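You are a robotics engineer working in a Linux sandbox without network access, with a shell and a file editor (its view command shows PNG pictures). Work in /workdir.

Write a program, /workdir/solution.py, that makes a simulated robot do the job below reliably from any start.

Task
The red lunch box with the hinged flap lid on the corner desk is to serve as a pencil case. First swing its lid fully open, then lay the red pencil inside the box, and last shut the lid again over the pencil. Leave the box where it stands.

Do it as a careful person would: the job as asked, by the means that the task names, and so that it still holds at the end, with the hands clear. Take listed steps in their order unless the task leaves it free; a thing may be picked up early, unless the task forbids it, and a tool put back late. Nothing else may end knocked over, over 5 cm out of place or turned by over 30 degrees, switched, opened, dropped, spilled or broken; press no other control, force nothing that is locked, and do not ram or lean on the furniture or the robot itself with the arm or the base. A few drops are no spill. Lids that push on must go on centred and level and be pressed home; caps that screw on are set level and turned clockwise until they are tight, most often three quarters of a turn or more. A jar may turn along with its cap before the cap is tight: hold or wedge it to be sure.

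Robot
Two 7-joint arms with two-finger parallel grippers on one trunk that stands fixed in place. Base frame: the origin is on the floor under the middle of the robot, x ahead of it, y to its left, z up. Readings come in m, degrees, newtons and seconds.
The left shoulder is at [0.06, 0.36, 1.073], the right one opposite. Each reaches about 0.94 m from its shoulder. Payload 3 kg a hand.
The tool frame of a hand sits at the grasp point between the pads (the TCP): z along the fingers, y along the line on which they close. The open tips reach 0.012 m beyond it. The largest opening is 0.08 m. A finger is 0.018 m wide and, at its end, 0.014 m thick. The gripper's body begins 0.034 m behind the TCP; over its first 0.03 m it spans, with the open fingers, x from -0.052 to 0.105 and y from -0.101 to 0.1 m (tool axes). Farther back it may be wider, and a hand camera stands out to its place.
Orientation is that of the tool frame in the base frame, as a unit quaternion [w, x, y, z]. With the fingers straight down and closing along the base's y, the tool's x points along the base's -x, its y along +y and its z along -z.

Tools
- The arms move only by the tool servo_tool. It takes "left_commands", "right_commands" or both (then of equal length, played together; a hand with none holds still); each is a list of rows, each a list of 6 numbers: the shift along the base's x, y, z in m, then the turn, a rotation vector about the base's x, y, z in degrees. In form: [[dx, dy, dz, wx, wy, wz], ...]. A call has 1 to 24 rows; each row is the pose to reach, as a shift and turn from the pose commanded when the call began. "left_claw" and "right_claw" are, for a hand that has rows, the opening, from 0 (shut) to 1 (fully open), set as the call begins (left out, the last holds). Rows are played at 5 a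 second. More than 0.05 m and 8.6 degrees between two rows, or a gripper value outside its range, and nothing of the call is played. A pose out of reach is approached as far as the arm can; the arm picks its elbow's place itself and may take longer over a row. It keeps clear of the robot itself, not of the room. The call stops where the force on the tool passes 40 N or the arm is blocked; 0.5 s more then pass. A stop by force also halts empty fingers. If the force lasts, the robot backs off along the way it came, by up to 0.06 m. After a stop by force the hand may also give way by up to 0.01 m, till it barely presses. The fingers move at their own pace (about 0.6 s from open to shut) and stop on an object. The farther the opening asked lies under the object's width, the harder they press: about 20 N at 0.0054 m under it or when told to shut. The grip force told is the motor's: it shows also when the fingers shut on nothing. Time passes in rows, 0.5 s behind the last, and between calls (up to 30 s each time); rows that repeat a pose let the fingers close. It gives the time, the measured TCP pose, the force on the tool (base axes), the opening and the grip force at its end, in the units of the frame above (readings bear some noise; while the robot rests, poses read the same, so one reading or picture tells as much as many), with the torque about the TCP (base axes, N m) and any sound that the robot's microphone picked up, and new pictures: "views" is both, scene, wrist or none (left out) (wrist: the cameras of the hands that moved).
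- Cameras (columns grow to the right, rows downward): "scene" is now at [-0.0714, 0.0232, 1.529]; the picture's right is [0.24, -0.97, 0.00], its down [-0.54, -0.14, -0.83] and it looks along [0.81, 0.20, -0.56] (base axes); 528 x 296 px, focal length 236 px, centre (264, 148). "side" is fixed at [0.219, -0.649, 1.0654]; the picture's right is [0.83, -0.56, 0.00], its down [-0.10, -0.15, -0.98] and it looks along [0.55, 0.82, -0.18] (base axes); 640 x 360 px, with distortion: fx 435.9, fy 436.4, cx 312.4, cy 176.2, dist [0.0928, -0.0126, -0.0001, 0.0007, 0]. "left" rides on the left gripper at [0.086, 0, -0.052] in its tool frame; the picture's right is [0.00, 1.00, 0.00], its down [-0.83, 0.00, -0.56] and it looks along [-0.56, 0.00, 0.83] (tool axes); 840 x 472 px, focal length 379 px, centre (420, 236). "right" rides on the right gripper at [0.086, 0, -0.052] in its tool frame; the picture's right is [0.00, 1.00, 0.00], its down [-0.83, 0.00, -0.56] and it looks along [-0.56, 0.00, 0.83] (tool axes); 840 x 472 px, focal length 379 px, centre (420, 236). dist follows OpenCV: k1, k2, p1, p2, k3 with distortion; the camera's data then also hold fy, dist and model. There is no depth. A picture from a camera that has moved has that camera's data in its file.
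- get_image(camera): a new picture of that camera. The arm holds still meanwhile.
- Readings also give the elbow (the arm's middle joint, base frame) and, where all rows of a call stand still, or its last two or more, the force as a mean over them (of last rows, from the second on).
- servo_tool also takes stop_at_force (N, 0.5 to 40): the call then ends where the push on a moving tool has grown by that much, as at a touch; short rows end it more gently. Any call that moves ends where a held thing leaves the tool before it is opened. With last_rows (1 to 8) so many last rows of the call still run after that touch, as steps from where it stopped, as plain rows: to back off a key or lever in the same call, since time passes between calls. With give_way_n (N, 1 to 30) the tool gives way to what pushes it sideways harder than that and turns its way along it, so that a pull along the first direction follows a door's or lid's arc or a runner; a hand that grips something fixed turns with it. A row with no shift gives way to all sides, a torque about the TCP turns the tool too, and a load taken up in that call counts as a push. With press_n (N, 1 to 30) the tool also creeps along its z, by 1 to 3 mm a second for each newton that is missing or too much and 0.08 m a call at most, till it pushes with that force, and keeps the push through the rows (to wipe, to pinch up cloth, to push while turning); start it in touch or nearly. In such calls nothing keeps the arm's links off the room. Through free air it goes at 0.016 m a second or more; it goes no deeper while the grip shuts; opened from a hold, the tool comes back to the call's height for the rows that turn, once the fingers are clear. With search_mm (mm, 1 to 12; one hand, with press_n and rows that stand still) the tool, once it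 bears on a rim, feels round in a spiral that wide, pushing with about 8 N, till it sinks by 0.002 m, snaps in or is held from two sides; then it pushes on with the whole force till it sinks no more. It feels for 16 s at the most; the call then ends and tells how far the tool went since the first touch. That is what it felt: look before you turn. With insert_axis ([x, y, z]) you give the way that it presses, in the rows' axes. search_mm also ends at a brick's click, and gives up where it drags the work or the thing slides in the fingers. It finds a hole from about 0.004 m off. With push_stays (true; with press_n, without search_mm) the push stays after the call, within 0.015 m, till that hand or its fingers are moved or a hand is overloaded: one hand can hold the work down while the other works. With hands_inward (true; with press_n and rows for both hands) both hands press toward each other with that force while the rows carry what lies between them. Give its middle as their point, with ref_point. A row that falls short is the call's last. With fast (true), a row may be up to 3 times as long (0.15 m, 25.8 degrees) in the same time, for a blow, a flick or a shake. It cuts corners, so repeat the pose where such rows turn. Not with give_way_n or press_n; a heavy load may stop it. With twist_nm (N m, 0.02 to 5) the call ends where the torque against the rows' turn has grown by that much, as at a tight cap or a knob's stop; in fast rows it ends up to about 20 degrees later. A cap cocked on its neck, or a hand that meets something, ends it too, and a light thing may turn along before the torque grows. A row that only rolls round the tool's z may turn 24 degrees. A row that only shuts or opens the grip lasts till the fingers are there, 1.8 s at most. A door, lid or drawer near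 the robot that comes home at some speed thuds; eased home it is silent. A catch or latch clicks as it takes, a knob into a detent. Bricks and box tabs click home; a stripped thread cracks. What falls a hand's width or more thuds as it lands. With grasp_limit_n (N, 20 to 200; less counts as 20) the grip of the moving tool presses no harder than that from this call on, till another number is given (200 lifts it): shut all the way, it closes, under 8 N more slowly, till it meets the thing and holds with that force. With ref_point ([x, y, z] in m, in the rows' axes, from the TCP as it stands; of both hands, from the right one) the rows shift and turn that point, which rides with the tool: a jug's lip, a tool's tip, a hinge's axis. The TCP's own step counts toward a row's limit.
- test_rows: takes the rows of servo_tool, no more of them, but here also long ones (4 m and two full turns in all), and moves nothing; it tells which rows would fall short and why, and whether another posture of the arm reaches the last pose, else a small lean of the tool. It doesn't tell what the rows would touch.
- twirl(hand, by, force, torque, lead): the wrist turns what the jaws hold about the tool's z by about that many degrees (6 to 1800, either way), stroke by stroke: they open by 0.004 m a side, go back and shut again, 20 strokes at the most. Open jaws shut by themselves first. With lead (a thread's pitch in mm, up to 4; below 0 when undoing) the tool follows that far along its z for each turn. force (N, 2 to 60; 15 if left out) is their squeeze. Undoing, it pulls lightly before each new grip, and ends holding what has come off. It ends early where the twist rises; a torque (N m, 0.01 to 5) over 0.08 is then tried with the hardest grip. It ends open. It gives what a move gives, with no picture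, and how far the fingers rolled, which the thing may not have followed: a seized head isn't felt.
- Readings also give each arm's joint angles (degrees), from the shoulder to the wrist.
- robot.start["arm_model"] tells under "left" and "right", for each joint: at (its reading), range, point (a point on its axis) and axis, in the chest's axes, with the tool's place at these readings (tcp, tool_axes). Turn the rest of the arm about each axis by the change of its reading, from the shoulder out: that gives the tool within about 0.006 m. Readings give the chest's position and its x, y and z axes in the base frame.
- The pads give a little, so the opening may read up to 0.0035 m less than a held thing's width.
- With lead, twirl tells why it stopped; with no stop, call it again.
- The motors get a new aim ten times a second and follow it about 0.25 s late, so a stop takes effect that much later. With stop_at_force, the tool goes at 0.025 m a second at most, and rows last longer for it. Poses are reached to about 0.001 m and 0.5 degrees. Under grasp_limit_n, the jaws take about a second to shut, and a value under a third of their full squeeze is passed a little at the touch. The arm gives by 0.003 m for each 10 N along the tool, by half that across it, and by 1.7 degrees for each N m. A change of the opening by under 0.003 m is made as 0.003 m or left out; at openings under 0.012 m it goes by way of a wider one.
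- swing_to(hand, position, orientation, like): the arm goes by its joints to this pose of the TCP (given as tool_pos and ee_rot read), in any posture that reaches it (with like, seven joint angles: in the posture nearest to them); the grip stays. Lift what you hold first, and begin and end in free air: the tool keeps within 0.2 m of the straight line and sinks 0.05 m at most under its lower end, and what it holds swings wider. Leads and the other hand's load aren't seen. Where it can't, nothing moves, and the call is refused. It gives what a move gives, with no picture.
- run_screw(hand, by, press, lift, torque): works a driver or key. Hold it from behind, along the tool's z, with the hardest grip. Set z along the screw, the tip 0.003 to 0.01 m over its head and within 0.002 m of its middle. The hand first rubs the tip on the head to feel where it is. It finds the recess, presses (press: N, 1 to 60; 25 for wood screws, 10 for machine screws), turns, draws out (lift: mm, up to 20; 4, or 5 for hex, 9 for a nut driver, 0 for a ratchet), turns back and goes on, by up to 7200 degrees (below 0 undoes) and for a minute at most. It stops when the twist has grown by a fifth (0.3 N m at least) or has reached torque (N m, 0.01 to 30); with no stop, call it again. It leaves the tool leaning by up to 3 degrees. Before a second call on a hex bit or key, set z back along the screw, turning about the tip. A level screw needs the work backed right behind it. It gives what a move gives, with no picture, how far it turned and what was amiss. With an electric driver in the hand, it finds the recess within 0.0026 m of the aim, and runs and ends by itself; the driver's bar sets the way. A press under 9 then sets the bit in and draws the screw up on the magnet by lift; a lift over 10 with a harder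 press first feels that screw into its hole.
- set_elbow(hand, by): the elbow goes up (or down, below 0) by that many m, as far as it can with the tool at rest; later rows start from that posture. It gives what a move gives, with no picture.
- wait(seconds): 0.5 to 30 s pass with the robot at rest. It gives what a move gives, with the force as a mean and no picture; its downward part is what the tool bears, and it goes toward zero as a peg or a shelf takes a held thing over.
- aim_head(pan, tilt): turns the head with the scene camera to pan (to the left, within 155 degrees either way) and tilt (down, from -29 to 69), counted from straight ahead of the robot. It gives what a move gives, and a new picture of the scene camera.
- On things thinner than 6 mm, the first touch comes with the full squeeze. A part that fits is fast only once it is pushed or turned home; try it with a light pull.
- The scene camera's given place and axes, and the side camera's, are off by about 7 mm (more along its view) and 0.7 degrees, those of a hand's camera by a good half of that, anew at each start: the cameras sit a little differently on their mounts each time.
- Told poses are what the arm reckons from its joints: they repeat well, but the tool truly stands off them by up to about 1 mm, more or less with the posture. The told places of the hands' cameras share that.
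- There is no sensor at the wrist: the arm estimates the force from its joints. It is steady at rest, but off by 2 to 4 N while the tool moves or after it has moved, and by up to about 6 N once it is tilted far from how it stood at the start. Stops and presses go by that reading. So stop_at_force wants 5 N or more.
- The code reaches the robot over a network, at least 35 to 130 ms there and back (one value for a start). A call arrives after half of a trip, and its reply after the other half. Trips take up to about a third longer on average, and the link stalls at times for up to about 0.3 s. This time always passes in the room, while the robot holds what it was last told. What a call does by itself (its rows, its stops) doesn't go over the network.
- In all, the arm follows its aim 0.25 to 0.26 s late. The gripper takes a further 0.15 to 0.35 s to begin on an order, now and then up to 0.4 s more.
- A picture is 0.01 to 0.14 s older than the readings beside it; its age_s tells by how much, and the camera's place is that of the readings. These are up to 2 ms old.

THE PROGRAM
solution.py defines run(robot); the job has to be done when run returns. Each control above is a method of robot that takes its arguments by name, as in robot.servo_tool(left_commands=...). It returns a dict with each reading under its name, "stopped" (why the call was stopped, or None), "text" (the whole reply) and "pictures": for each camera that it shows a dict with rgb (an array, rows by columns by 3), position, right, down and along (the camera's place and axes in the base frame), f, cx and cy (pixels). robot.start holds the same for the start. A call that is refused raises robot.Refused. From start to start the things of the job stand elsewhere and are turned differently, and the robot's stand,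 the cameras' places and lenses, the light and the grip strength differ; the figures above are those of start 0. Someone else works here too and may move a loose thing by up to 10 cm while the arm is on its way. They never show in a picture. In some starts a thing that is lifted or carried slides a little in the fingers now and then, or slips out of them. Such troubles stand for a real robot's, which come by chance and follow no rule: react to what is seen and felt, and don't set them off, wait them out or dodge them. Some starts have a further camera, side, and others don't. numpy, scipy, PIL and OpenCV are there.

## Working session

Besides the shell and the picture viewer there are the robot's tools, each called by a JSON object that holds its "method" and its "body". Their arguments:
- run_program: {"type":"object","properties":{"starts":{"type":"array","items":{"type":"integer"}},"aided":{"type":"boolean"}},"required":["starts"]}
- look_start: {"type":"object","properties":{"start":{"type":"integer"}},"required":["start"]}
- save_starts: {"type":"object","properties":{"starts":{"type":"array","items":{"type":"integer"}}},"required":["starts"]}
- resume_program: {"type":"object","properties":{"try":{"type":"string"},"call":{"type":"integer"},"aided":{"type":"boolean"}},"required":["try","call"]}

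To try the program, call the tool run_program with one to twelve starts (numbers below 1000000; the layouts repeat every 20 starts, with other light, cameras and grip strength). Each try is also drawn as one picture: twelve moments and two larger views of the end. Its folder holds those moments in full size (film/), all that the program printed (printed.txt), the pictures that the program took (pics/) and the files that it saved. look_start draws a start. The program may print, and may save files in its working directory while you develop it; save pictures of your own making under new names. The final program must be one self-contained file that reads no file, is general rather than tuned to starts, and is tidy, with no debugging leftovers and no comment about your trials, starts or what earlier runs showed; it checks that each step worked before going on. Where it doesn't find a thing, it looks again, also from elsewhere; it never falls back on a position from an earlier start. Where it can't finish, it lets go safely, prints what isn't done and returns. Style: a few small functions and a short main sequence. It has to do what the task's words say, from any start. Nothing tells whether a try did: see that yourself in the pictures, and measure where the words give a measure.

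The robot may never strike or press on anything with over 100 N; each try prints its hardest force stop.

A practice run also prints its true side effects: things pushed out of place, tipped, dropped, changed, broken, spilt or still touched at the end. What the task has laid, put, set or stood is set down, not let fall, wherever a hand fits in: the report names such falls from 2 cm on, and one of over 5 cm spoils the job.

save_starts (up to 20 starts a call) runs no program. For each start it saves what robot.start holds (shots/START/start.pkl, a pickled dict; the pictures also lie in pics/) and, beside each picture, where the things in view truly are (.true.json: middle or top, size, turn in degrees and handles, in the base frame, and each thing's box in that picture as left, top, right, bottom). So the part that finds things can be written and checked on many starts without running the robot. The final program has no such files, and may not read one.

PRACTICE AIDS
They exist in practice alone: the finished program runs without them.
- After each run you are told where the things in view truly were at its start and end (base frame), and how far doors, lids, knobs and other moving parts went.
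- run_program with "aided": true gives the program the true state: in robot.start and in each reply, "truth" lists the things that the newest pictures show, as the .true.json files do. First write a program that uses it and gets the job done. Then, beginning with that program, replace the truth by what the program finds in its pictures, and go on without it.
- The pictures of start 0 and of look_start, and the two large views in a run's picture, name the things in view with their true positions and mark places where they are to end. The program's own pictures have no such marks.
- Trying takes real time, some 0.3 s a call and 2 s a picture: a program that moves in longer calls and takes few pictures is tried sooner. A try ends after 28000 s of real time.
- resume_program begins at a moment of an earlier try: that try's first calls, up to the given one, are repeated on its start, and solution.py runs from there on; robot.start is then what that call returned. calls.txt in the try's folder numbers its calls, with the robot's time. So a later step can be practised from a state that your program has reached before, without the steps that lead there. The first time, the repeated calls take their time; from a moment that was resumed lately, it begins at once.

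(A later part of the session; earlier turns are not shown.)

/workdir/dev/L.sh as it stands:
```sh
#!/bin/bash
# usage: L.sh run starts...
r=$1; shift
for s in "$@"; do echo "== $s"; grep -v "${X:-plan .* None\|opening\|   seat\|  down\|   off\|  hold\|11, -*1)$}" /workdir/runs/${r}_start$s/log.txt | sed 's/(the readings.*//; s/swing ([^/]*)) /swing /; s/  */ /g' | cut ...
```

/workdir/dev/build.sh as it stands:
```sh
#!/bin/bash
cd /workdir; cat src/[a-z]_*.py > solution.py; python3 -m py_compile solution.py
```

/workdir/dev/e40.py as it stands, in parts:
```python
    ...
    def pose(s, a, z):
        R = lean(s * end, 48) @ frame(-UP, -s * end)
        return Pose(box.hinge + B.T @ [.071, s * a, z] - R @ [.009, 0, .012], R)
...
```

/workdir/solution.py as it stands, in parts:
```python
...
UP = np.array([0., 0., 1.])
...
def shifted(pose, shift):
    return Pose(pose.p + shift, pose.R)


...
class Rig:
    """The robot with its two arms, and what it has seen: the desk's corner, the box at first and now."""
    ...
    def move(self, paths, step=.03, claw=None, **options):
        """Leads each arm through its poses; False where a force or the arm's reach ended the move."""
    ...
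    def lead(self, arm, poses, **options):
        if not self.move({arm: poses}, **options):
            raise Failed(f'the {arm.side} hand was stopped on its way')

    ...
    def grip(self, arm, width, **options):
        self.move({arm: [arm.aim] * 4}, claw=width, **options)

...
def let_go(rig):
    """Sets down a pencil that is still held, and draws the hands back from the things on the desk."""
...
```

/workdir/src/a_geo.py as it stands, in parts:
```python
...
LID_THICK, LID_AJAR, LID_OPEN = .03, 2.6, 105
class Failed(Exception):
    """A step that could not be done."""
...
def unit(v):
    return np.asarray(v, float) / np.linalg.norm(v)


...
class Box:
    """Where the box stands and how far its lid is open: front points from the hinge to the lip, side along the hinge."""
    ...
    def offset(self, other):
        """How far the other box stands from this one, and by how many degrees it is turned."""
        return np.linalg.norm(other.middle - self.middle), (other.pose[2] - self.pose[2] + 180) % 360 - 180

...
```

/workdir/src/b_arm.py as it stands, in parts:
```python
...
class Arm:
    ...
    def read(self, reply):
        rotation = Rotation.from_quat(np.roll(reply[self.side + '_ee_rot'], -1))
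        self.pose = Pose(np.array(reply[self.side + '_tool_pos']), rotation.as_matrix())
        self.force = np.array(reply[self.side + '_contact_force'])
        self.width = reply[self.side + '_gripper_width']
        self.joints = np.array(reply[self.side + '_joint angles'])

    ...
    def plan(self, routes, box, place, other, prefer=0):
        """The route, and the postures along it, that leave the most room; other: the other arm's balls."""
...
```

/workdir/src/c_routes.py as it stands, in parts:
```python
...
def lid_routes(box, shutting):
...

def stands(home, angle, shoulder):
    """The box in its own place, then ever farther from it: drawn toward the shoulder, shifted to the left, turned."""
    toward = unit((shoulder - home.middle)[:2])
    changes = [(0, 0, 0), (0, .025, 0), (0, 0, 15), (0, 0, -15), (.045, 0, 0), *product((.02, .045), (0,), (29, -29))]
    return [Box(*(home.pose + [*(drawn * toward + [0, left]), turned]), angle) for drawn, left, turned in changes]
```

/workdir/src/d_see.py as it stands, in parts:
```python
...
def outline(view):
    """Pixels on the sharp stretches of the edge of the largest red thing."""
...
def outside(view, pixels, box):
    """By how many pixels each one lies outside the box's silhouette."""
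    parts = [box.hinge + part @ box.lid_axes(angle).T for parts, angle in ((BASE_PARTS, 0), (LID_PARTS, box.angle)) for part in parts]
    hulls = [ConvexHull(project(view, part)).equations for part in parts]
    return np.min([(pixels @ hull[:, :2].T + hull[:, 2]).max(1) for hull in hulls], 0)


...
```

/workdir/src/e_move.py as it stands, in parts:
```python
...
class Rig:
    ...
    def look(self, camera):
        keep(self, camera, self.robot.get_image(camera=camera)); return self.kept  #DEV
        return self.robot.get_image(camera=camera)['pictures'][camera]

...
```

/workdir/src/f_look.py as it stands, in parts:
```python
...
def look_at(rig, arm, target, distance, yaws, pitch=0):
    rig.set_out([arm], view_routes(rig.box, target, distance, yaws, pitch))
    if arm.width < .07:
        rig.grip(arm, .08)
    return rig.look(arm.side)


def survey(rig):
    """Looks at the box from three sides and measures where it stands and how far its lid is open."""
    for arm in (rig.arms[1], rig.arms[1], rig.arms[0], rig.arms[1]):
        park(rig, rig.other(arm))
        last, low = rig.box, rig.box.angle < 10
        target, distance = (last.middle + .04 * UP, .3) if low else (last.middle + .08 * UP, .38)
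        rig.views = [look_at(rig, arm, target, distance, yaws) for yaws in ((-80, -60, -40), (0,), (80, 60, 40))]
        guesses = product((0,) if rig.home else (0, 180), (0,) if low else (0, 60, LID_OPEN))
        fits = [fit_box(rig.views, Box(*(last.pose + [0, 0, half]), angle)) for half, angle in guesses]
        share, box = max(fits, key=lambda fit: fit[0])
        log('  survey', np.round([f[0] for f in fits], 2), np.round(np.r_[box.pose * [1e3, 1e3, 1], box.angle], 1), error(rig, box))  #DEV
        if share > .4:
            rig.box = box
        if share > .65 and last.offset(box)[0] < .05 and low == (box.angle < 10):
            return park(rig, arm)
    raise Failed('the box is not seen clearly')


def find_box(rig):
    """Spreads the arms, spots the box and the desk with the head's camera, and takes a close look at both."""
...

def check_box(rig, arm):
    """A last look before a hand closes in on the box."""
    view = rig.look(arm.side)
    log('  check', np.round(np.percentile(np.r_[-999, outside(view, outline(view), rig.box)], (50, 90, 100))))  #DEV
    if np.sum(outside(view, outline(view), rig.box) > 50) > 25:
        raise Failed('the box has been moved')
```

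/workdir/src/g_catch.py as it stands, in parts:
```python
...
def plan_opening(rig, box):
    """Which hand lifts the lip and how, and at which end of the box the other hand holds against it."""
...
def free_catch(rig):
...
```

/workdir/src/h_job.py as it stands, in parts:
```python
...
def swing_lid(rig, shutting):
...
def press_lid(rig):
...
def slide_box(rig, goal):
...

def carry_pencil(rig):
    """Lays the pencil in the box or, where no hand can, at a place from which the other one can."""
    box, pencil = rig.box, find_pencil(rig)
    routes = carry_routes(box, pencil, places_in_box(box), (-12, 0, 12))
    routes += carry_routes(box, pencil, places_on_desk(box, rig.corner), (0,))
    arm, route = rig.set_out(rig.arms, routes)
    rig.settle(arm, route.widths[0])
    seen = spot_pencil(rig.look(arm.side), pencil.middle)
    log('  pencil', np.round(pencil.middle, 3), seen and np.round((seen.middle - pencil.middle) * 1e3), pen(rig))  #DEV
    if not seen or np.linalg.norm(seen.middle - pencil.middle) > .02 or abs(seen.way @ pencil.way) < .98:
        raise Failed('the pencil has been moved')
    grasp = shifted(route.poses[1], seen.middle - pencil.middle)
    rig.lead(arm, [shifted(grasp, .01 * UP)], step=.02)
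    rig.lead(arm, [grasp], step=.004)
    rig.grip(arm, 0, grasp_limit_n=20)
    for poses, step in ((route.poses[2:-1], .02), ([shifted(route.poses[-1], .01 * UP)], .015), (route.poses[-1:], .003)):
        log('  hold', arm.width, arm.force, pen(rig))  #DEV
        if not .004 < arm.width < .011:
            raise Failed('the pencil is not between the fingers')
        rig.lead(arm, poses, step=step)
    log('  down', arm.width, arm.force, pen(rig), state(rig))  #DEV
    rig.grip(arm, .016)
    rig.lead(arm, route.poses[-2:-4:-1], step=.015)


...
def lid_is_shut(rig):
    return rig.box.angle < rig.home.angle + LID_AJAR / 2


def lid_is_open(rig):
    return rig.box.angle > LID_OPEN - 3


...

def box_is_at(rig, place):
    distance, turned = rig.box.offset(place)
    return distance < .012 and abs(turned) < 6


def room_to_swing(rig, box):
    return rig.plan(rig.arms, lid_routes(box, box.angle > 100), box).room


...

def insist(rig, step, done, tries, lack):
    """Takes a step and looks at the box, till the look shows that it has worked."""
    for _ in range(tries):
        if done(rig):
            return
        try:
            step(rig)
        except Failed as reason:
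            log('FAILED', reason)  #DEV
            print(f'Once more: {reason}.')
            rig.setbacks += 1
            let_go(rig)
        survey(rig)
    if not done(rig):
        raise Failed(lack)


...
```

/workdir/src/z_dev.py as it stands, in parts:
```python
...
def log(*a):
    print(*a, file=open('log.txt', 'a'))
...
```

```bash
cd /workdir; python3 - <<'E'
p='src/c_routes.py'; s=open(p).read()
s=s[:s.index("def stands(")]+'''def stands(home, box, shoulder):
    """The box in its own place, then ever farther from it: drawn toward the shoulder, shifted to the left, turned if shut."""
    toward = unit((shoulder - home.middle)[:2])
    changes = (0, 0, 0), (0, .025, 0), (.035, 0, 0), (.02, 0, 20), (.02, 0, -20), (.045, 0, 29), (.045, 0, -29)
    return [Box(*(home.pose[:2] + drawn * toward + [0, left]), home.pose[2] + turned if box.angle < 10 else box.pose[2], box.angle)
            for drawn, left, turned in changes]
'''
open(p,'w').write(s)
p='src/h_job.py'; s=open(p).read()
old=s[s.index("def room_to_swing("):s.index("def insist(")]
new='''def room_left(rig, box):
    """The least room that the hands would have, with the box there, in the steps at the lid that are still to come."""
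    room = rig.plan(rig.arms, lid_routes(Box(*box.pose, LID_OPEN), shutting=True), box).room
    if room > -.03 and box.angle < 10:
        room = min(room, rig.plan(rig.arms, lid_routes(box, shutting=False), box).room)
    if room > -.03 and lid_is_shut(rig):
        room = min(room, plan_opening(rig, box)[0] + .003)
    return room


def make_room(rig):
    """Slides the box, by as little as will do, where the hands lack room or it has drifted far; True if it did."""
    box, low = rig.box, rig.box.angle < 10
    best, most = box, -1 if low and box.offset(rig.home)[0] > .052 else room_left(rig, box)
    log('  here', round(most, 3))  #DEV
    if most < (min(.008 * rig.setbacks - .006, .008) if low else -.012):
        for stand in stands(rig.home, box, rig.arms[1].points[0]):
            best, most = max((best, most), (stand, room_left(rig, stand) - .003), key=lambda choice: choice[1])
            if most > .006:
                break
    if best is not box:
        log('  room', round(most, 3), np.round(rig.home.offset(best), 3))  #DEV
        slide_box(rig, best)
    return best is not box


def open_lid(rig):
    if rig.box.angle > 10 or not make_room(rig):
        free_catch(rig) if lid_is_shut(rig) else swing_lid(rig, shutting=False)


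def shut_lid(rig):
    if rig.box.angle < 10:
        press_lid(rig)
    elif not (lid_is_open(rig) and make_room(rig)):
        swing_lid(rig, shutting=True)


'''
s=s.replace(old,new)
open(p,'w').write(s)
p='src/f_look.py'; s=open(p).read()
s=s[:s.index("def check_box(")]+'''def check_box(rig, arm):
    """A last look before a hand closes in on the box. Where someone has moved it, that is its place from now on."""
    view, last = rig.look(arm.side), rig.box
    log('  check', np.round(np.percentile(np.r_[-999, outside(view, outline(view), rig.box)], (50, 90, 100))))  #DEV
    if np.sum(outside(view, outline(view), last) > 50) > 25:
        survey(rig)
        rig.home = Box(*(rig.home.pose + rig.box.pose - last.pose), rig.home.angle)
        raise Failed('the box has been moved')
'''
open(p,'w').write(s)
E
bash dev/build.sh
```

```text
(no output)
```

{"method": "run_program", "body": {"starts": [63,64,75,50,58,77,31,32], "aided": true}}

```text
start 63: the program ran to its end; ended at 451 s after 236 calls; force stops 1, the hardest at 40 N; side effects: none; picture: runs/077_start63/film.png
truly, at the start (base frame, m): lunch box lid middle [0.768, -0.049, 0.797], turned to -0.0 degrees (shut 0.0, open 105.0); pencil middle [0.788, 0.255, 0.734], turned -168.0 degrees; lunch box middle [0.766, -0.05, 0.752], turned 120.0 degrees
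truly, at the end (base frame, m): lunch box lid middle [0.768, -0.051, 0.797], turned to -0.0 degrees (shut 0.0, open 105.0); pencil middle [0.789, -0.032, 0.738], turned 122.0 degrees
truly, parts that move: lunch box lid turns from 0 (shut) to 105 (open) degrees: -0 at the start, -0 to 105 on the way, -0 at the end; silver first monitor turns from 0 (shut) to 25 (open) degrees: 0 at the start, 0 to 0 on the way, 0 at the end; office chair seat turns from 0 (shut) to 360 (open) degrees: -0 at the start, -0 to -0 on the way, -0 at the end

start 64: the program ran to its end; ended at 294 s after 147 calls; force stops 1, the hardest at 40 N; side effects: paper r1 was pushed out of place; picture: runs/077_start64/film.png
truly, at the start (base frame, m): lunch box lid middle [0.786, -0.193, 0.797], turned to -0.0 degrees (shut 0.0, open 105.0); pencil middle [0.761, 0.075, 0.734], turned 92.0 degrees; circuit sketch middle [0.707, 0.064, 0.73], its own corners [[0.599, 0.082, 0.73], [0.681, -0.042, 0.73], [0.814, 0.046, 0.73], [0.733, 0.17, 0.731]], 100% lying open
truly, at the end (base frame, m): lunch box lid middle [0.877, -0.172, 0.84], turned to 105.0 degrees (shut 0.0, open 105.0); pencil middle [0.79, -0.183, 0.747], turned 79.0 degrees; lunch box top [0.768, -0.197, 0.734], turned -77.0 degrees; circuit sketch middle [0.741, -0.193, 0.756], its own corners [[0.66, -0.145, 0.793], [0.712, -0.283, 0.791], [0.821, -0.228, 0.737], [0.774, -0.11, 0.778]], 75% lying open; lunch box middle [0.768, -0.197, 0.752], turned -77.0 degrees; timing sketch middle [0.762, -0.169, 0.73], its own corners [[0.741, -0.321, 0.73], [0.891, -0.253, 0.73], [0.783, -0.016, 0.73], [0.633, -0.085, 0.731]], 100% lying open
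truly, parts that move: lunch box lid turns from 0 (shut) to 105 (open) degrees: -0 at the start, -0 to 105 on the way, 105 at the end; silver first monitor turns from 0 (shut) to 25 (open) degrees: 0 at the start, 0 to 0 on the way, 0 at the end; office chair seat turns from 0 (shut) to 360 (open) degrees: -0 at the start, -0 to -0 on the way, -0 at the end
Not done: no hand finds a way there.

start 75: the program ran to its end; ended at 482 s after 256 calls; force stops 4, the hardest at 40 N; side effects: none; picture: runs/077_start75/film.png
truly, at the start (base frame, m): lunch box lid middle [0.709, -0.141, 0.797], turned to -0.0 degrees (shut 0.0, open 105.0); pencil middle [0.654, 0.193, 0.734], turned -94.0 degrees; circuit sketch middle [0.657, 0.114, 0.73], its own corners [[0.549, 0.132, 0.73], [0.631, 0.008, 0.73], [0.764, 0.096, 0.73], [0.683, 0.22, 0.73]], 100% lying open; mug cover middle [0.915, 0.129, 0.834], turned 0.0 degrees; memory card box middle [0.769, 0.281, 0.741], turned 20.0 degrees; coaster middle [0.769, 0.281, 0.732], turned 0.0 degrees; mug middle [0.897, 0.132, 0.773], turned 170.0 degrees; silver first monitor middle [1.025, 0.339, 1.245], turned to 0.0 degrees (shut 0.0, open 25.0)
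truly, at the end (base frame, m): lunch box lid middle [0.708, -0.141, 0.797], turned to -0.0 degrees (shut 0.0, open 105.0); pencil middle [0.734, -0.131, 0.738], turned 111.0 degrees; circuit sketch middle [0.657, 0.114, 0.73], its own corners [[0.549, 0.132, 0.73], [0.631, 0.008, 0.73], [0.764, 0.096, 0.73], [0.683, 0.22, 0.73]], 100% lying open
truly, parts that move: lunch box lid turns from 0 (shut) to 105 (open) degrees: -0 at the start, -0 to 105 on the way, -0 at the end; silver first monitor turns from 0 (shut) to 25 (open) degrees: 0 at the start, 0 to 0 on the way, 0 at the end; office chair seat turns from 0 (shut) to 360 (open) degrees: -0 at the start, -0 to -0 on the way, -0 at the end

start 50: the program ran to its end; ended at 428 s after 247 calls; force stops 1, the hardest at 40 N; side effects: none; picture: runs/077_start50/film.png
truly, at the start (base frame, m): lunch box lid middle [0.765, -0.197, 0.797], turned to -0.0 degrees (shut 0.0, open 105.0); pencil middle [0.764, 0.098, 0.734], turned -139.0 degrees; fleece wrap middle [0.87, -0.511, 0.79], its own corners [[1.167, -0.591, 0.765], [0.685, -0.237, 0.658], [0.789, -0.497, 0.42], [1.068, -0.633, 0.594]], 17% lying open; lunch box middle [0.763, -0.199, 0.752], turned 135.0 degrees
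truly, at the end (base frame, m): lunch box lid middle [0.766, -0.199, 0.797], turned to -0.0 degrees (shut 0.0, open 105.0); pencil middle [0.775, -0.187, 0.738], turned 105.0 degrees; lunch box top [0.764, -0.2, 0.734], turned 135.0 degrees
truly, parts that move: lunch box lid turns from 0 (shut) to 105 (open) degrees: -0 at the start, -0 to 105 on the way, -0 at the end; office chair seat turns from 0 (shut) to 360 (open) degrees: -0 at the start, -0 to -0 on the way, -0 at the end

start 58: the program ran to its end; ended at 323 s after 176 calls; force stops 0; side effects: none; picture: runs/077_start58/film.png
truly, at the start (base frame, m): lunch box lid middle [0.754, -0.211, 0.797], turned to -0.0 degrees (shut 0.0, open 105.0); pencil middle [0.746, 0.133, 0.734], turned -172.0 degrees; circuit sketch middle [0.707, 0.064, 0.73], its own corners [[0.599, 0.082, 0.73], [0.681, -0.042, 0.73], [0.814, 0.046, 0.73], [0.733, 0.17, 0.731]], 100% lying open; memory card box middle [0.819, 0.231, 0.741], turned 20.0 degrees; coaster middle [0.819, 0.231, 0.732], turned 0.0 degrees; mug cover middle [0.965, 0.079, 0.834], turned 0.0 degrees
truly, at the end (base frame, m): lunch box lid middle [0.752, -0.216, 0.797], turned to -0.0 degrees (shut 0.0, open 105.0); pencil middle [0.756, -0.205, 0.738], turned 123.0 degrees
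truly, parts that move: lunch box lid turns from 0 (shut) to 105 (open) degrees: -0 at the start, -0 to 105 on the way, -0 at the end; silver first monitor turns from 0 (shut) to 25 (open) degrees: 0 at the start, 0 to 0 on the way, 0 at the end; office chair seat turns from 0 (shut) to 360 (open) degrees: -0 at the start, -0 to -0 on the way, -0 at the end

start 77: the program ran to its end; ended at 583 s after 328 calls; force stops 2, the hardest at 41 N; side effects: none; picture: runs/077_start77/film.png
truly, at the start (base frame, m): lunch box lid middle [0.837, -0.017, 0.797], turned to -0.0 degrees (shut 0.0, open 105.0); pencil middle [0.678, 0.291, 0.734], turned 18.0 degrees; circuit sketch middle [0.707, 0.214, 0.73], its own corners [[0.599, 0.232, 0.73], [0.681, 0.108, 0.73], [0.814, 0.196, 0.73], [0.733, 0.32, 0.73]], 100% lying open
truly, at the end (base frame, m): lunch box lid middle [0.838, -0.018, 0.797], turned to -0.0 degrees (shut 0.0, open 105.0); pencil middle [0.835, 0.013, 0.738], turned 1.0 degrees; lunch box top [0.838, -0.021, 0.734], turned -178.0 degrees
truly, parts that move: lunch box lid turns from 0 (shut) to 105 (open) degrees: -0 at the start, -0 to 105 on the way, -0 at the end; silver first monitor turns from 0 (shut) to 25 (open) degrees: 0 at the start, 0 to 0 on the way, 0 at the end; office chair seat turns from 0 (shut) to 360 (open) degrees: -0 at the start, -0 to -0 on the way, -0 at the end

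start 31: the program ran to its end; ended at 419 s after 230 calls; force stops 0; side effects: none; picture: runs/077_start31/film.png
truly, at the start (base frame, m): lunch box lid middle [0.677, -0.123, 0.797], turned to -0.0 degrees (shut 0.0, open 105.0); pencil middle [0.76, 0.134, 0.734], turned 123.0 degrees; circuit sketch middle [0.657, 0.114, 0.73], its own corners [[0.549, 0.132, 0.73], [0.631, 0.008, 0.73], [0.764, 0.096, 0.73], [0.683, 0.22, 0.73]], 100% lying open; memory card box middle [0.769, 0.281, 0.741], turned 20.0 degrees; lunch box middle [0.677, -0.12, 0.752], turned 6.0 degrees; coaster middle [0.769, 0.281, 0.732], turned 0.0 degrees
truly, at the end (base frame, m): lunch box lid middle [0.679, -0.123, 0.797], turned to -0.0 degrees (shut 0.0, open 105.0); pencil middle [0.674, -0.14, 0.738], turned -175.0 degrees
truly, parts that move: lunch box lid turns from 0 (shut) to 105 (open) degrees: -0 at the start, -0 to 105 on the way, -0 at the end; office chair seat turns from 0 (shut) to 360 (open) degrees: -0 at the start, -0 to -0 on the way, -0 at the end; silver first monitor turns from 0 (shut) to 25 (open) degrees: 0 at the start, 0 to 0 on the way, 0 at the end

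start 32: the program ran to its end; ended at 302 s after 173 calls; force stops 0; side effects: none; picture: runs/077_start32/film.png
truly, at the start (base frame, m): lunch box lid middle [0.553, -0.216, 0.797], turned to -0.0 degrees (shut 0.0, open 105.0); pencil middle [0.619, 0.006, 0.734], turned 111.0 degrees; lunch box middle [0.554, -0.214, 0.752], turned -25.0 degrees; mug cover middle [0.815, 0.079, 0.834], turned 0.0 degrees; fleece wrap middle [0.72, -0.561, 0.79], its own corners [[1.017, -0.641, 0.765], [0.535, -0.287, 0.658], [0.639, -0.547, 0.42], [0.918, -0.683, 0.594]], 17% lying open; circuit sketch middle [0.557, 0.064, 0.73], its own corners [[0.449, 0.082, 0.73], [0.531, -0.042, 0.73], [0.664, 0.046, 0.73], [0.583, 0.17, 0.73]], 100% lying open; timing sketch middle [0.612, -0.168, 0.73], its own corners [[0.591, -0.321, 0.73], [0.741, -0.252, 0.73], [0.632, -0.016, 0.73], [0.483, -0.084, 0.731]], 100% lying open; mug middle [0.797, 0.082, 0.773], turned 170.0 degrees; silver first monitor middle [0.925, 0.289, 1.245], turned to 0.0 degrees (shut 0.0, open 25.0); memory card box middle [0.669, 0.231, 0.741], turned 20.0 degrees; test wire middle [0.784, 0.084, 0.731]
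truly, at the end (base frame, m): lunch box lid middle [0.551, -0.217, 0.797], turned to -0.0 degrees (shut 0.0, open 105.0); pencil middle [0.539, -0.241, 0.738], turned 155.0 degrees; lunch box middle [0.553, -0.214, 0.752], turned -25.0 degrees; circuit sketch middle [0.556, 0.065, 0.73], its own corners [[0.449, 0.085, 0.73], [0.528, -0.041, 0.73], [0.663, 0.045, 0.73], [0.584, 0.17, 0.73]], 100% lying open; timing sketch middle [0.614, -0.164, 0.73], its own corners [[0.591, -0.317, 0.73], [0.742, -0.251, 0.73], [0.638, -0.012, 0.73], [0.487, -0.078, 0.731]], 100% lying open; memory card box middle [0.669, 0.231, 0.741], turned 20.0 degrees; coaster middle [0.669, 0.231, 0.732], turned 0.0 degrees
truly, parts that move: lunch box lid turns from 0 (shut) to 105 (open) degrees: -0 at the start, -0 to 105 on the way, -0 at the end; silver first monitor turns from 0 (shut) to 25 (open) degrees: 0 at the start, 0 to 0 on the way, 0 at the end; office chair seat turns from 0 (shut) to 360 (open) degrees: -0 at the start, -0 to -0 on the way, -0 at the end
```

```bash
cd /workdir; X='zzzz' N=70 W=220 dev/L.sh 077 64 | grep -v "plan .* None"; N=70 W=200 dev/L.sh 077 77 75
```

```text
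== 64
corner [0.574 0.439 0.73 ] [0.61007574 0.43705482 0.73 ]
 survey [0.98 0.87] [ 789.6 -191.3 193.5 0.4] [-1. -0.9 0.2 0.4]
 here -0.064
 opening [(12, 'r', (2, 11, 1)), (10, 'r', (2, 11, -1)), (8, 'r', (8, 11, 1))]
 room 0.012 [0.035 0. ]
 plan right 0.03 (1, 0, 15)
 slide [ 756. -199. 193.] [5.6 0.7 6.1] 0.8198 ((-0.0, [0.826, -0.184, 0.775]), (-76.0, 0))
 survey [0.98] [ 756.9 -200.5 193.9 0.3] [ 0. -0.5 0.1 0.3]
 opening [(12, 'r', (2, 11, 1)), (10, 'r', (2, 11, -1)), (8, 'r', (8, 11, 1))]
 here 0.015
 opening [(12, 'r', (2, 11, 1)), (10, 'r', (2, 11, -1)), (8, 'r', (8, 11, 1))]
 plan right 0.016 (2, 11, 1)
 check [ 4. 9. 11.]
 off [-0.4 -0. -0.1] [ 0. -0. -0.4]
 plan left 0.024 (34, 10, 7)
 seat [-0.4 -0.7 0.6] [-0.3 -0. 0.1] 0.0593 ((-0.0, [0.828, -0.186, 0.776]), (-78.0, 1))
 off [-0.4 -0.4 -0.2] [ 0.1 -0.1 -0.2]
 !! stopped in row 3 (left hand): the force on the tool passed its limit at 40 N 
 0,1/-0/1/-0.0 6,-0/0/0/-0.0 9,4/1/-0/0.0 14,12/6/-0/0.1 20,12/3/2/1.2 0.058 ((2.6, [0.833, -0.192, 0.776]), (-80.0, 1))
 survey [0.98] [ 762.3 -197.7 191.2 2.6] [-0. -0.1 0.1 -0. ]
 here 0.016
 plan right 0.022 (0, 0, -32, 1)
 off [0. 0.1 0.2] [0. 0. 0.]
 check [-3. 3. 8.]
 off [ 0.7 -0.5 0.5] [ 0.1 0.1 -0.3]
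 swing 47/12/-4,-0 44/22/-8,0 44/33/-7,-0 44/44/-8,0 40/56/-8,0 37/67/-7,-0 37/74/-7,-0 33/93/-7,-0 30/105/-6,-0 ((105.0, [0.837, -0.181, 0.775]), (-77.0, 0))
 survey [0.08 0.88 0.88] [ 768.1 -196.4 192.9 104.5] [-0.4 -0.1 0.2 -0.5]
 plan right 0.003 (16, 0, 0, 0.96, array([ 0.2, -1. , 0. ]))
 off [ 0.1 -0.1 0.2] [0. 0. 0.]
 pencil [0.758 0.071 0.734] [2. 2. 0.] ([0.761, 0.075, 0.734], 92.0, 0)
 hold 0.0071 [ 2.6 -0.6 4.8] ([0.759, 0.083, 0.75], 92.0, 91)
 hold 0.0071 [ 0.9 -1.1 0.3] ([0.738, -0.193, 0.86], 103.0, 90)
 hold 0.0071 [1.4 0.2 0.9] ([0.738, -0.194, 0.764], 103.0, 90)
 down 0.0071 [ 0.5 -0.4 2.8] ([0.738, -0.194, 0.755], 103.0, 90) ((105.0, [0.837, -0.181, 0.775]), (-77.0, ''))
 survey [0.06 0.62 0.62] [ 768.8 -195.8 192.8 104.3] [-1.2 -0.5 0.1 -0.7]
 survey [0.07 0.63 0.63] [ 768.9 -195.8 192.8 104.4] [-1.3 -0.5 0.1 -0.6]
== 77
corner [0.579 0.593 0.73 ] [0.59890791 0.59082353 0.73 ]
 survey [0.97 0.9 ] [836.6 -19.8 90.3 -0.1] [ 0.2 0.9 -0.8 -0.1]
 here 0.004
 check [-5. 13. 16.]
 plan right 0.003 (40, 32, 9)
 3,1/1/0/-0.0 8,4/3/1/0.0 12,5/5/0/0.0 19,10/7/0/0.1 22,14/13/1/0.1 23,16/13/1/0.1 26,16/15/5/0.1 25,18/14/4/0.1 27,19/12/5/0.1 28,20/17/6/0.1 28,21/18/7/0.1 28,21/22/8/0.1 29,21/22/10/0.1 0.0618 ((0.
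 survey [0.97] [826.8 -5.1 88.6 -0.2] [ 0.9 0. -0.7 -0.2]
 here 0.013
 check [-4. 13. 15.]
 plan right 0.01 (40, 32, 9)
 !! stopped in row 3 (right hand): the force on the tool passed its limit at 41 N 
 1,-2/-0/-0/-0.0 14,3/3/0/0.0 7,2/5/1/0.0 13,2/5/2/0.0 17,2/7/3/0.0 29,6/8/3/-0.0 25,10/8/2/-0.0 30,17/12/2/0.0 27,18/16/4/0.0 0.05 ((-0.0, [0.834, -0.085, 0.775]), (-171.0, 0))
 survey [0.99] [826. -16.4 98.3 0.1] [ 0.6 0.6 -0.9 0.1]
 here 0.008
 check [-6. 13. 15.]
 plan right 0.021 (40, 32, 9)
 3,-2/1/0/-0.0 11,1/3/0/0.0 13,5/5/-1/0.0 20,11/10/-0/0.1 22,13/12/2/0.1 24,16/15/3/0.1 16,3/5/9/0.0 0.0611 ((0.0, [0.841, -0.089, 0.775]), (-168.0, 4))
 survey [0.97] [808.8 -0.2 95.8 -0.1] [ 0.3 0.2 -0.6 -0.1]
 here 0.012
 check [-5. 13. 15.]
 plan right 0.02 (34, 10, 7)
 4,0/-1/1/-0.0 11,2/-1/0/0.0 13,6/2/-0/0.0 23,12/9/1/0.1 23,15/9/1/0.1 26,16/12/3/0.1 27,17/11/3/0.1 27,16/11/5/0.1 30,19/13/6/0.1 30,20/12/7/0.1 31,21/15/7/0.2 26,16/1/18/6.6 0.0618 ((6.6, [0.82, -0.
 survey [0.93] [805.3 0.4 97.1 2.5] [ 0.1 -0. -0.8 -0.1]
 here 0.012
 plan left 0.017 (0, 35, -12, -1)
 check [-3. 8. 12.]
 swing 47/12/-4,0 44/22/-10,-3 44/33/-10,-3 44/43/-10,-3 41/55/-10,-2 41/66/-10,-3 38/81/-10,-3 38/93/-10,-3 35/104/-10,-3 ((105.0, [0.814, -0.08, 0.775]), (-175.0, 0))
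 survey [0.4 0.91 0.91] [808.6 -9.4 93.9 104.7] [-0.2 -0.2 -0.7 -0.3]
 plan left 0.014 (-16, 0, 0, 0.82, array([ 1. , 0.1, -0. ]))
 pencil [0.673 0.297 0.734] [ 4. -2. 0.] ([0.678, 0.291, 0.734], 18.0, 0)
 survey [0.4 0.92 0.92] [808.8 -9.5 93.8 104.9] [ 0.7 -0.5 -0.7 -0.1]
 here 0.017
 plan left 0.017 (0, 35, -12, -1)
 check [-2. 5. 7.]
 swing 38/96/-2,1 38/85/-1,0 38/73/-1,0 41/59/-1,0 44/48/-2,1 47/36/-3,1 47/25/-3,1 50/13/-4,2 50/3/-4,1 ((2.6, [0.814, -0.084, 0.775]), (-175.0, ''))
 survey [0.98 0.98 0.5 ] [807.2 -12.8 94.6 2.1] [ 0.5 0.3 -0.6 -0.5]
 survey [0.93] [806.9 -12.8 94.6 2.6] [ 0.5 0.6 -0.6 -0. ]
 plan left 0.03 (270, 12)
 press 0.0 [-1.4 -5.1 16.1] 0.8231 ((1.7, [0.815, -0.088, 0.775]), (-175.0, ''))
 !! stopped in row 4 (left hand): the force on the tool passed its limit at 40 N 
 press 0.003 [ 1.5 -0.7 6.4] 0.8203 ((-0.0, [0.811, -0.087, 0.775]), (-175.0, ''), 'heard: click')
 survey [0.95] [805.6 -16.1 93.8 0.1] [ 0.2 0.6 -0.9 0.1]
 plan left 0.03 (1, 0, 30)
 slide [837. -20. 90.] [-4. -0.4 2.9] 0.8207 ((-0.0, [0.84, -0.092, 0.775]), (-178.0, ''))
 survey [0.98] [837.5 -20. 90.9 -0.1] [ 1. 0.5 -0.8 -0.1]
== 75
corner [0.537 0.487 0.73 ] [0.55732249 0.48939275 0.73 ]
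 survey [0.91 0.99] [ 706.1 -141.6 379.1 -0. ] [ 0.1 -0.1 -0.2 -0. ]
 here -0.271
 room 0.012 [ 0.02 20. ]
 plan left 0.03 (-1, 0, 15)
 !! stopped in row 7 (left hand): the force on the tool passed its limit at 40 N 
 !! stopped in row 2 (left hand): the force on the tool passed its limit at 40 N 
 !! stopped in row 24 (left hand): the force on the tool passed its limit at 40 N 
 slide [ 687. -148. 399.] [-0.6 -0.4 1.1] 0.8189 ((-0.0, [0.644, -0.183, 0.775]), (119.0, 0))
 survey [0.98] [ 706. -148.1 388.6 -0.3] [ 0.1 0.8 -0.1 -0.3]
 here -0.016
 room 0.012 [ 0.02 20. ]
 plan left 0.03 (-1, 0, 15)
 !! stopped in row 7 (left hand): the force on the tool passed its limit at 40 N 
 slide [ 687. -148. 399.] [ 1.6 -0.9 3.3] 0.8189 ((-0.0, [0.636, -0.191, 0.775]), (128.0, 0))
 survey [0.99] [ 691.4 -146.8 398.4 -0.2] [-0.2 0.3 0.1 -0.2]
 here 0.015
 check [-5. 13. 17.]
 plan left 0.017 (40, 32, 9)
 0,-2/-0/0/0.0 8,3/0/0/0.0 12,9/4/0/0.1 18,12/6/0/0.1 21,13/0/9/3.7 0.0603 ((3.7, [0.636, -0.195, 0.775]), (129.0, 0))
 survey [0.99] [ 691. -148.4 399.5 2.5] [ 0.4 -0. -0.2 -0.1]
 here 0.019
 plan right 0.022 (5, -1)
 check [-10. 9. 10.]
 swing 70/14/-0,-0 70/25/-1,-1 70/37/-0,-1 70/48/1,-1 70/59/-0,-0 70/71/-1,-1 70/82/-1,-1 70/94/0,-1 70/105/-0,-1 ((105.0, [0.637, -0.195, 0.775]), (129.0, 0))
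 survey [0.22 0.94 0.94] [ 691.9 -149.4 399.4 105.3] [0.4 0.5 0.1 0.3]
 plan left 0.014 (-16, 0, 0, 0.82, array([ 0.6, -0.8, -0. ]))
 pencil [0.648 0.201 0.734] [ 5. -8. 0.] ([0.654, 0.193, 0.734], -94.0, 0)
 survey [0.23 0.94 0.94] [ 692. -149.3 399.4 105.4] [0.5 0.6 0.1 0.4]
 here 0.018
 plan right 0.018 (15, -1)
 check [-24. -12. 8.]
 swing 70/94/1,-1 70/83/1,-1 70/71/0,-1 70/60/0,-1 70/49/-0,-1 70/37/0,-0 70/26/-1,0 70/14/-1,0 70/3/-1,1 ((2.6, [0.637, -0.194, 0.775]), (129.0, 0))
 survey [1. 1. 0.48] [ 691.5 -148.8 399.3 2. ] [-0.2 0.4 0.1 -0.6]
 survey [0.99] [ 691.7 -149.1 399.3 2.2] [-0.2 0.2 0.1 -0.4]
 plan left 0.03 (90, 12)
 press 0.0 [ 0.2 -1.4 2.5] 0.8205 ((-0.0, [0.636, -0.197, 0.775]), (129.0, 0), 'heard: click')
 survey [0.99] [ 690.6 -151.2 399.1 -0.1] [ 0.4 -0.2 0.1 -0.1]
 plan left 0.03 (-1, 0, 15)
 slide [ 706. -142. 379.] [-0.1 -0.2 3.4] 0.8189 ((-0.0, [0.637, -0.171, 0.775]), (116.0, 0))
 survey [0.98] [ 701.4 -139.9 385.8 -0.3] [ 0.5 0.3 0.2 -0.3]
 plan left 0.03 (-1, 0, 15)
 slide [ 706. -142. 379.] [-0.9 1.4 2.8] 0.8187 ((-0.0, [0.639, -0.167, 0.775]), (111.0, 0))
 survey [0.99] [ 705.5 -142. 380.6 -0.2] [ 0. 0.2 0.1 -0.2]
```

View /workdir/runs/077_start64/film.png

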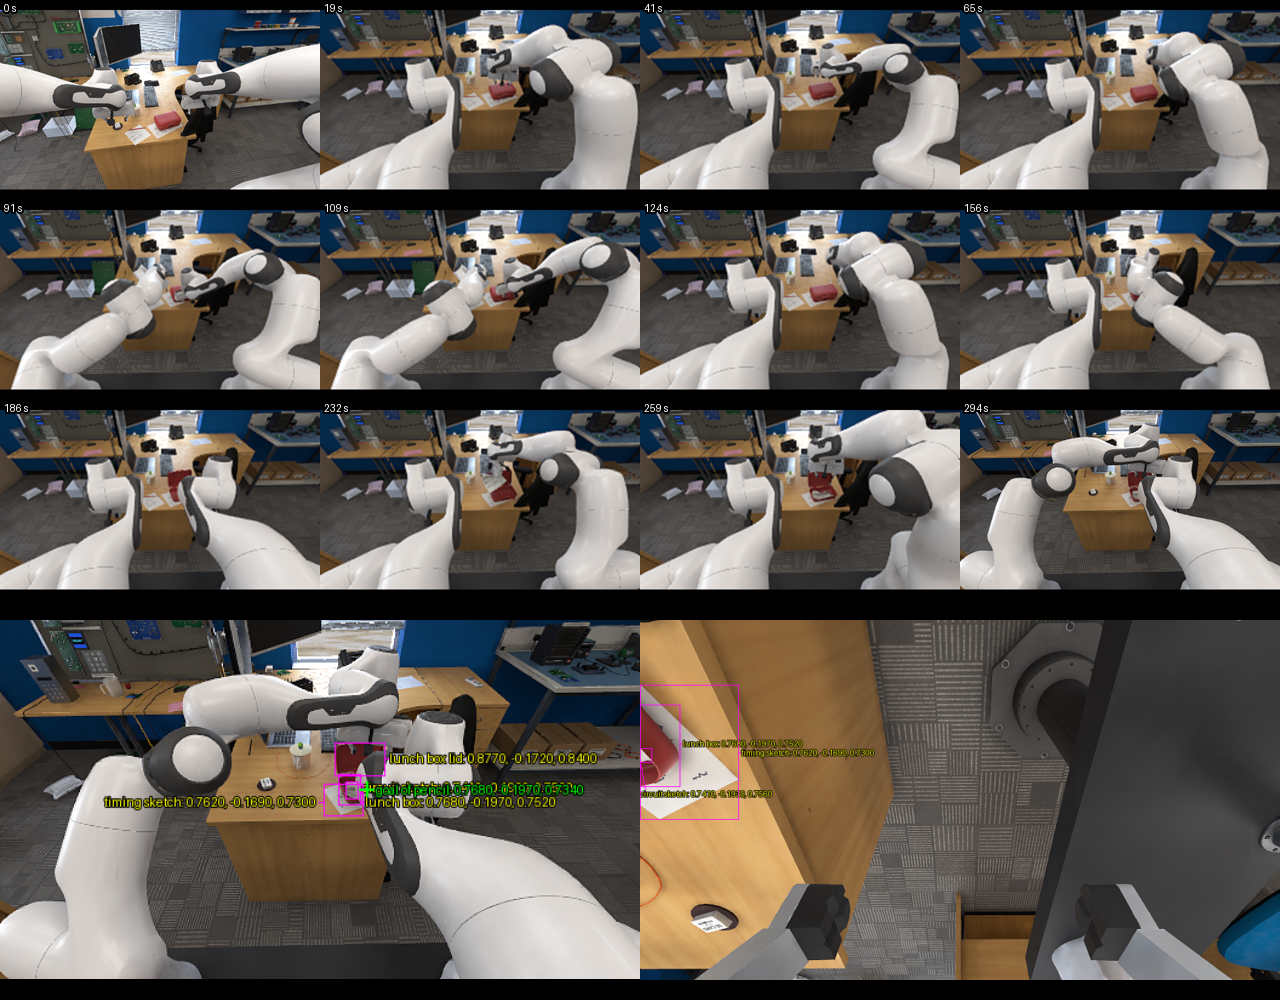

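```bash
cd /workdir; for d in runs/07[0-7]_start*; do [ -f $d/log.txt ] && echo "$d $(grep -B3 -m1 '  hold' $d/log.txt | sed 's/array.*//; s/  */ /g' | tr '\n' '|' | cut -c1-230)"; done | grep hold | cut -c6-
```

```text
073_start44  plan right 0.001 (-32, 0, 0, 0.82, | off [ 0.3 -0.1 0.2] [ 0. 0.1 -0.2]| pencil [0.767 0.076 0.734] [-9. 2. 0.] ([0.761, 0.075, 0.734], 92.0, 0)| hold 0.007 [-1.3 -0.8 0.2] ([0.758, 0.075, 0.734], 92.0, 0)|
073_start45  plan left 0.014 (0, 0, 0, 0.82, | off [-0.1 0. 0.2] [0. 0. 0.]| pencil [0.605 0.327 0.734] [0. 0. 0.] ([0.6, 0.327, 0.734], 132.0, 0)| hold 0.007 [ 1.6 -0.2 0. ] ([0.603, 0.329, 0.734], 132.0, 0)|
073_start48  plan right 0.014 (-16, 0, 0, 0.82, | off [ 0. -0.2 -0.2] [ 0.1 0.1 -0. ]| pencil [0.781 0.068 0.734] [2. 1. 0.] ([0.783, 0.069, 0.734], 47.0, 0)| hold 0.007 [-0.4 -0.2 -0.4] ([0.782, 0.069, 0.734], 48.0, 0)|
076_start40  plan right 0.005 (-16, 0, 0, 0.96, | off [ 0.1 -0.3 0. ] [-0.6 0. -0.1]| pencil [0.679 0.053 0.734] [ 3. -4. 0.] ([0.686, 0.051, 0.734], -30.0, 0)| hold 0.0071 [-1.7 -0.1 2.3] ([0.685, 0.048, 0.734], -29.0, 0)|
076_start43  plan left 0.014 (0, 0, 0, 0.82, | off [0. 0. 0.1] [0. 0. 0.]| pencil [0.79 0.256 0.734] [-4. -4. 0.] ([0.788, 0.255, 0.734], -168.0, 0)| hold 0.0071 [ 1.2 -0.4 -0.5] ([0.788, 0.254, 0.734], -167.0, 0)|
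076_start44  plan right 0.001 (-32, 0, 0, 0.82, | off [-0.1 0. 0. ] [ 0. -0. 0.2]| pencil [0.767 0.076 0.734] [-9. 2. 0.] ([0.761, 0.075, 0.734], 92.0, 0)| hold 0.007 [-1.9 -1.8 -0.7] ([0.758, 0.074, 0.734], 92.0, 0)|
076_start55  plan left 0.014 (-16, 0, 0, 0.82, | off [-0.5 0.2 -0.5] [-0. 0. -0.1]| pencil [0.653 0.199 0.734] [ 0. -4. 0.] ([0.654, 0.193, 0.734], -94.0, 0)| hold 0.007 [-1.1 -1.3 1.3] ([0.653, 0.193, 0.734], -95.0, 0)|
077_start31  plan left -0.0 (0, 0, 0, 0.96, | off [-0.2 -0.3 -0.1] [0. 0. 0.]| pencil [0.763 0.135 0.734] [ 1. -2. 0.] ([0.76, 0.134, 0.734], 123.0, 0)| hold 0.007 [-0.2 0.7 0.1] ([0.763, 0.135, 0.734], 123.0, 0)|
077_start32  plan right 0.014 (-16, 0, 0, 0.96, | off [-0.1 0. -0.1] [0. 0. 0.]| pencil [0.623 0.004 0.734] [-6. -1. 0.] ([0.619, 0.006, 0.734], 111.0, 0)| hold 0.0073 [ 1.4 -0.6 1.1] ([0.616, 0.005, 0.734], 110.0, 0)|
077_start50  plan right 0.016 (-16, 0, 0, 0.82, | off [ 0.1 -0.2 0.4] [-0.1 -0. -0. ]| pencil [0.764 0.097 0.734] [-0. 5. 0.] ([0.764, 0.098, 0.734], -139.0, 0)| hold 0.0068 [-0.6 1.8 1.8] ([0.763, 0.1, 0.734], -140.0, 0)|
077_start58  plan right 0.015 (-16, 0, 0, 0.82, | off [ 0.1 0.5 -0.1] [0. 0. 0.]| pencil [0.739 0.127 0.734] [11. 5. 0.] ([0.746, 0.133, 0.734], -172.0, 0)| hold 0.0068 [-0.1 -0.8 0.7] ([0.747, 0.13, 0.734], -172.0, 1)|
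077_start63  plan left 0.014 (0, 0, 0, 0.82, | off [ 0. -0.2 0.1] [0. 0. 0.]| pencil [0.791 0.253 0.734] [2. 6. 0.] ([0.788, 0.255, 0.734], -168.0, 0)| hold 0.0072 [ 1.9 -1. 0.7] ([0.788, 0.257, 0.734], -167.0, 0)|
077_start64  plan right 0.003 (16, 0, 0, 0.96, | off [ 0.1 -0.1 0.2] [0. 0. 0.]| pencil [0.758 0.071 0.734] [2. 2. 0.] ([0.761, 0.075, 0.734], 92.0, 0)| hold 0.0071 [ 2.6 -0.6 4.8] ([0.759, 0.083, 0.75], 92.0, 91)|
077_start75  plan left 0.014 (-16, 0, 0, 0.82, | off [-0.1 0.1 0.2] [-0.1 -0.1 -0.1]| pencil [0.648 0.201 0.734] [ 5. -8. 0.] ([0.654, 0.193, 0.734], -94.0, 0)| hold 0.007 [-0.3 -0.9 -0.4] ([0.653, 0.193, 0.734], -95.0, 0)|
077_start77  plan left 0.014 (-16, 0, 0, 0.82, | off [-0.4 -0.2 -0.4] [ 0.1 -0.3 -0.1]| pencil [0.673 0.297 0.734] [ 4. -2. 0.] ([0.678, 0.291, 0.734], 18.0, 0)| hold 0.007 [-0.1 -1.8 1.2] ([0.677, 0.295, 0.734], 17.0, 1)|
```

```bash
cd /workdir; python3 - <<'E'
p='src/h_job.py'; s=open(p).read()
old=s[s.index("    grasp = shifted(route.poses[1], seen.middle"):s.index("    for poses, step in ((route.poses[2:-1]")]
new='''    pinch_up(rig, arm, shifted(route.poses[1], seen.middle - pencil.middle))
'''
s=s.replace(old,new)
s=s.replace('''def carry_pencil(rig):''','''def pinch_up(rig, arm, grasp):
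    """Feels for what the pencil lies on and shuts the jaws just clear of it, lest they gather up paper."""
    rig.lead(arm, [shifted(grasp, .008 * UP)], step=.02)
    rig.move({arm: [shifted(grasp, -.0035 * UP)] * 3}, step=.0015)
    ground = arm.pose.p[2] - grasp.p[2]
    log('  ground', round(ground * 1e3, 1), arm.force)  #DEV
    if ground > .003:
        raise Failed('a finger has come down on something')
    rig.lead(arm, [shifted(grasp, (ground + .0015) * UP)] * 3)
    log('  clear', round((arm.pose.p[2] - grasp.p[2]) * 1e3, 1), arm.force)  #DEV
    rig.grip(arm, 0, grasp_limit_n=20)


def carry_pencil(rig):''')
s=s[:s.index("def insist(")]+'''def put_box_back(rig):
    slide_box(rig, rig.home)


def insist(rig, step, done, tries):
    """Takes a step and looks at the box, till the look shows that it has worked."""
    for _ in range(tries):
        if done(rig):
            return
        try:
            step(rig)
        except Failed as reason:
            log('FAILED', reason)  #DEV
            print(f'Once more: {reason}.')
            rig.setbacks += 1
            let_go(rig)
        survey(rig)
    if not done(rig):
        raise Failed(f'{tries} attempts have failed')


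def run(robot):
    rig = Rig(robot)
    steps = [('opening the lid', open_lid, lid_is_open, 16),
             ('laying the pencil in the box', carry_pencil, pencil_is_in, 6),
             ('shutting the lid', shut_lid, lid_is_shut, 9),
             ('leaving the box in its place', put_box_back, box_is_home, 4)]
    try:
        find_box(rig)
        while steps:
            insist(rig, *steps[0][1:])
            del steps[0]
    except Failed as reason:
        let_go(rig)
        print(f'Not done: {", ".join(step[0] for step in steps)} ({reason}).')
'''
s=s.replace('''def box_is_at(rig, place):
    distance, turned = rig.box.offset(place)''','''def box_is_home(rig):
    distance, turned = rig.box.offset(rig.home)''')
open(p,'w').write(s)
p='src/f_look.py'; s=open(p).read()
s=s.replace('''        rig.views = [look_at(rig, arm, target, distance, yaws) for yaws in ((-80, -60, -40), (0,), (80, 60, 40))]
''','''        try:
            rig.views = [look_at(rig, arm, target, distance, yaws) for yaws in ((-80, -60, -40), (0,), (80, 60, 40))]
        except Failed:
            continue
''')
open(p,'w').write(s)
E
bash dev/build.sh; grep -n box_is_at solution.py
```

```text
(no output)
```

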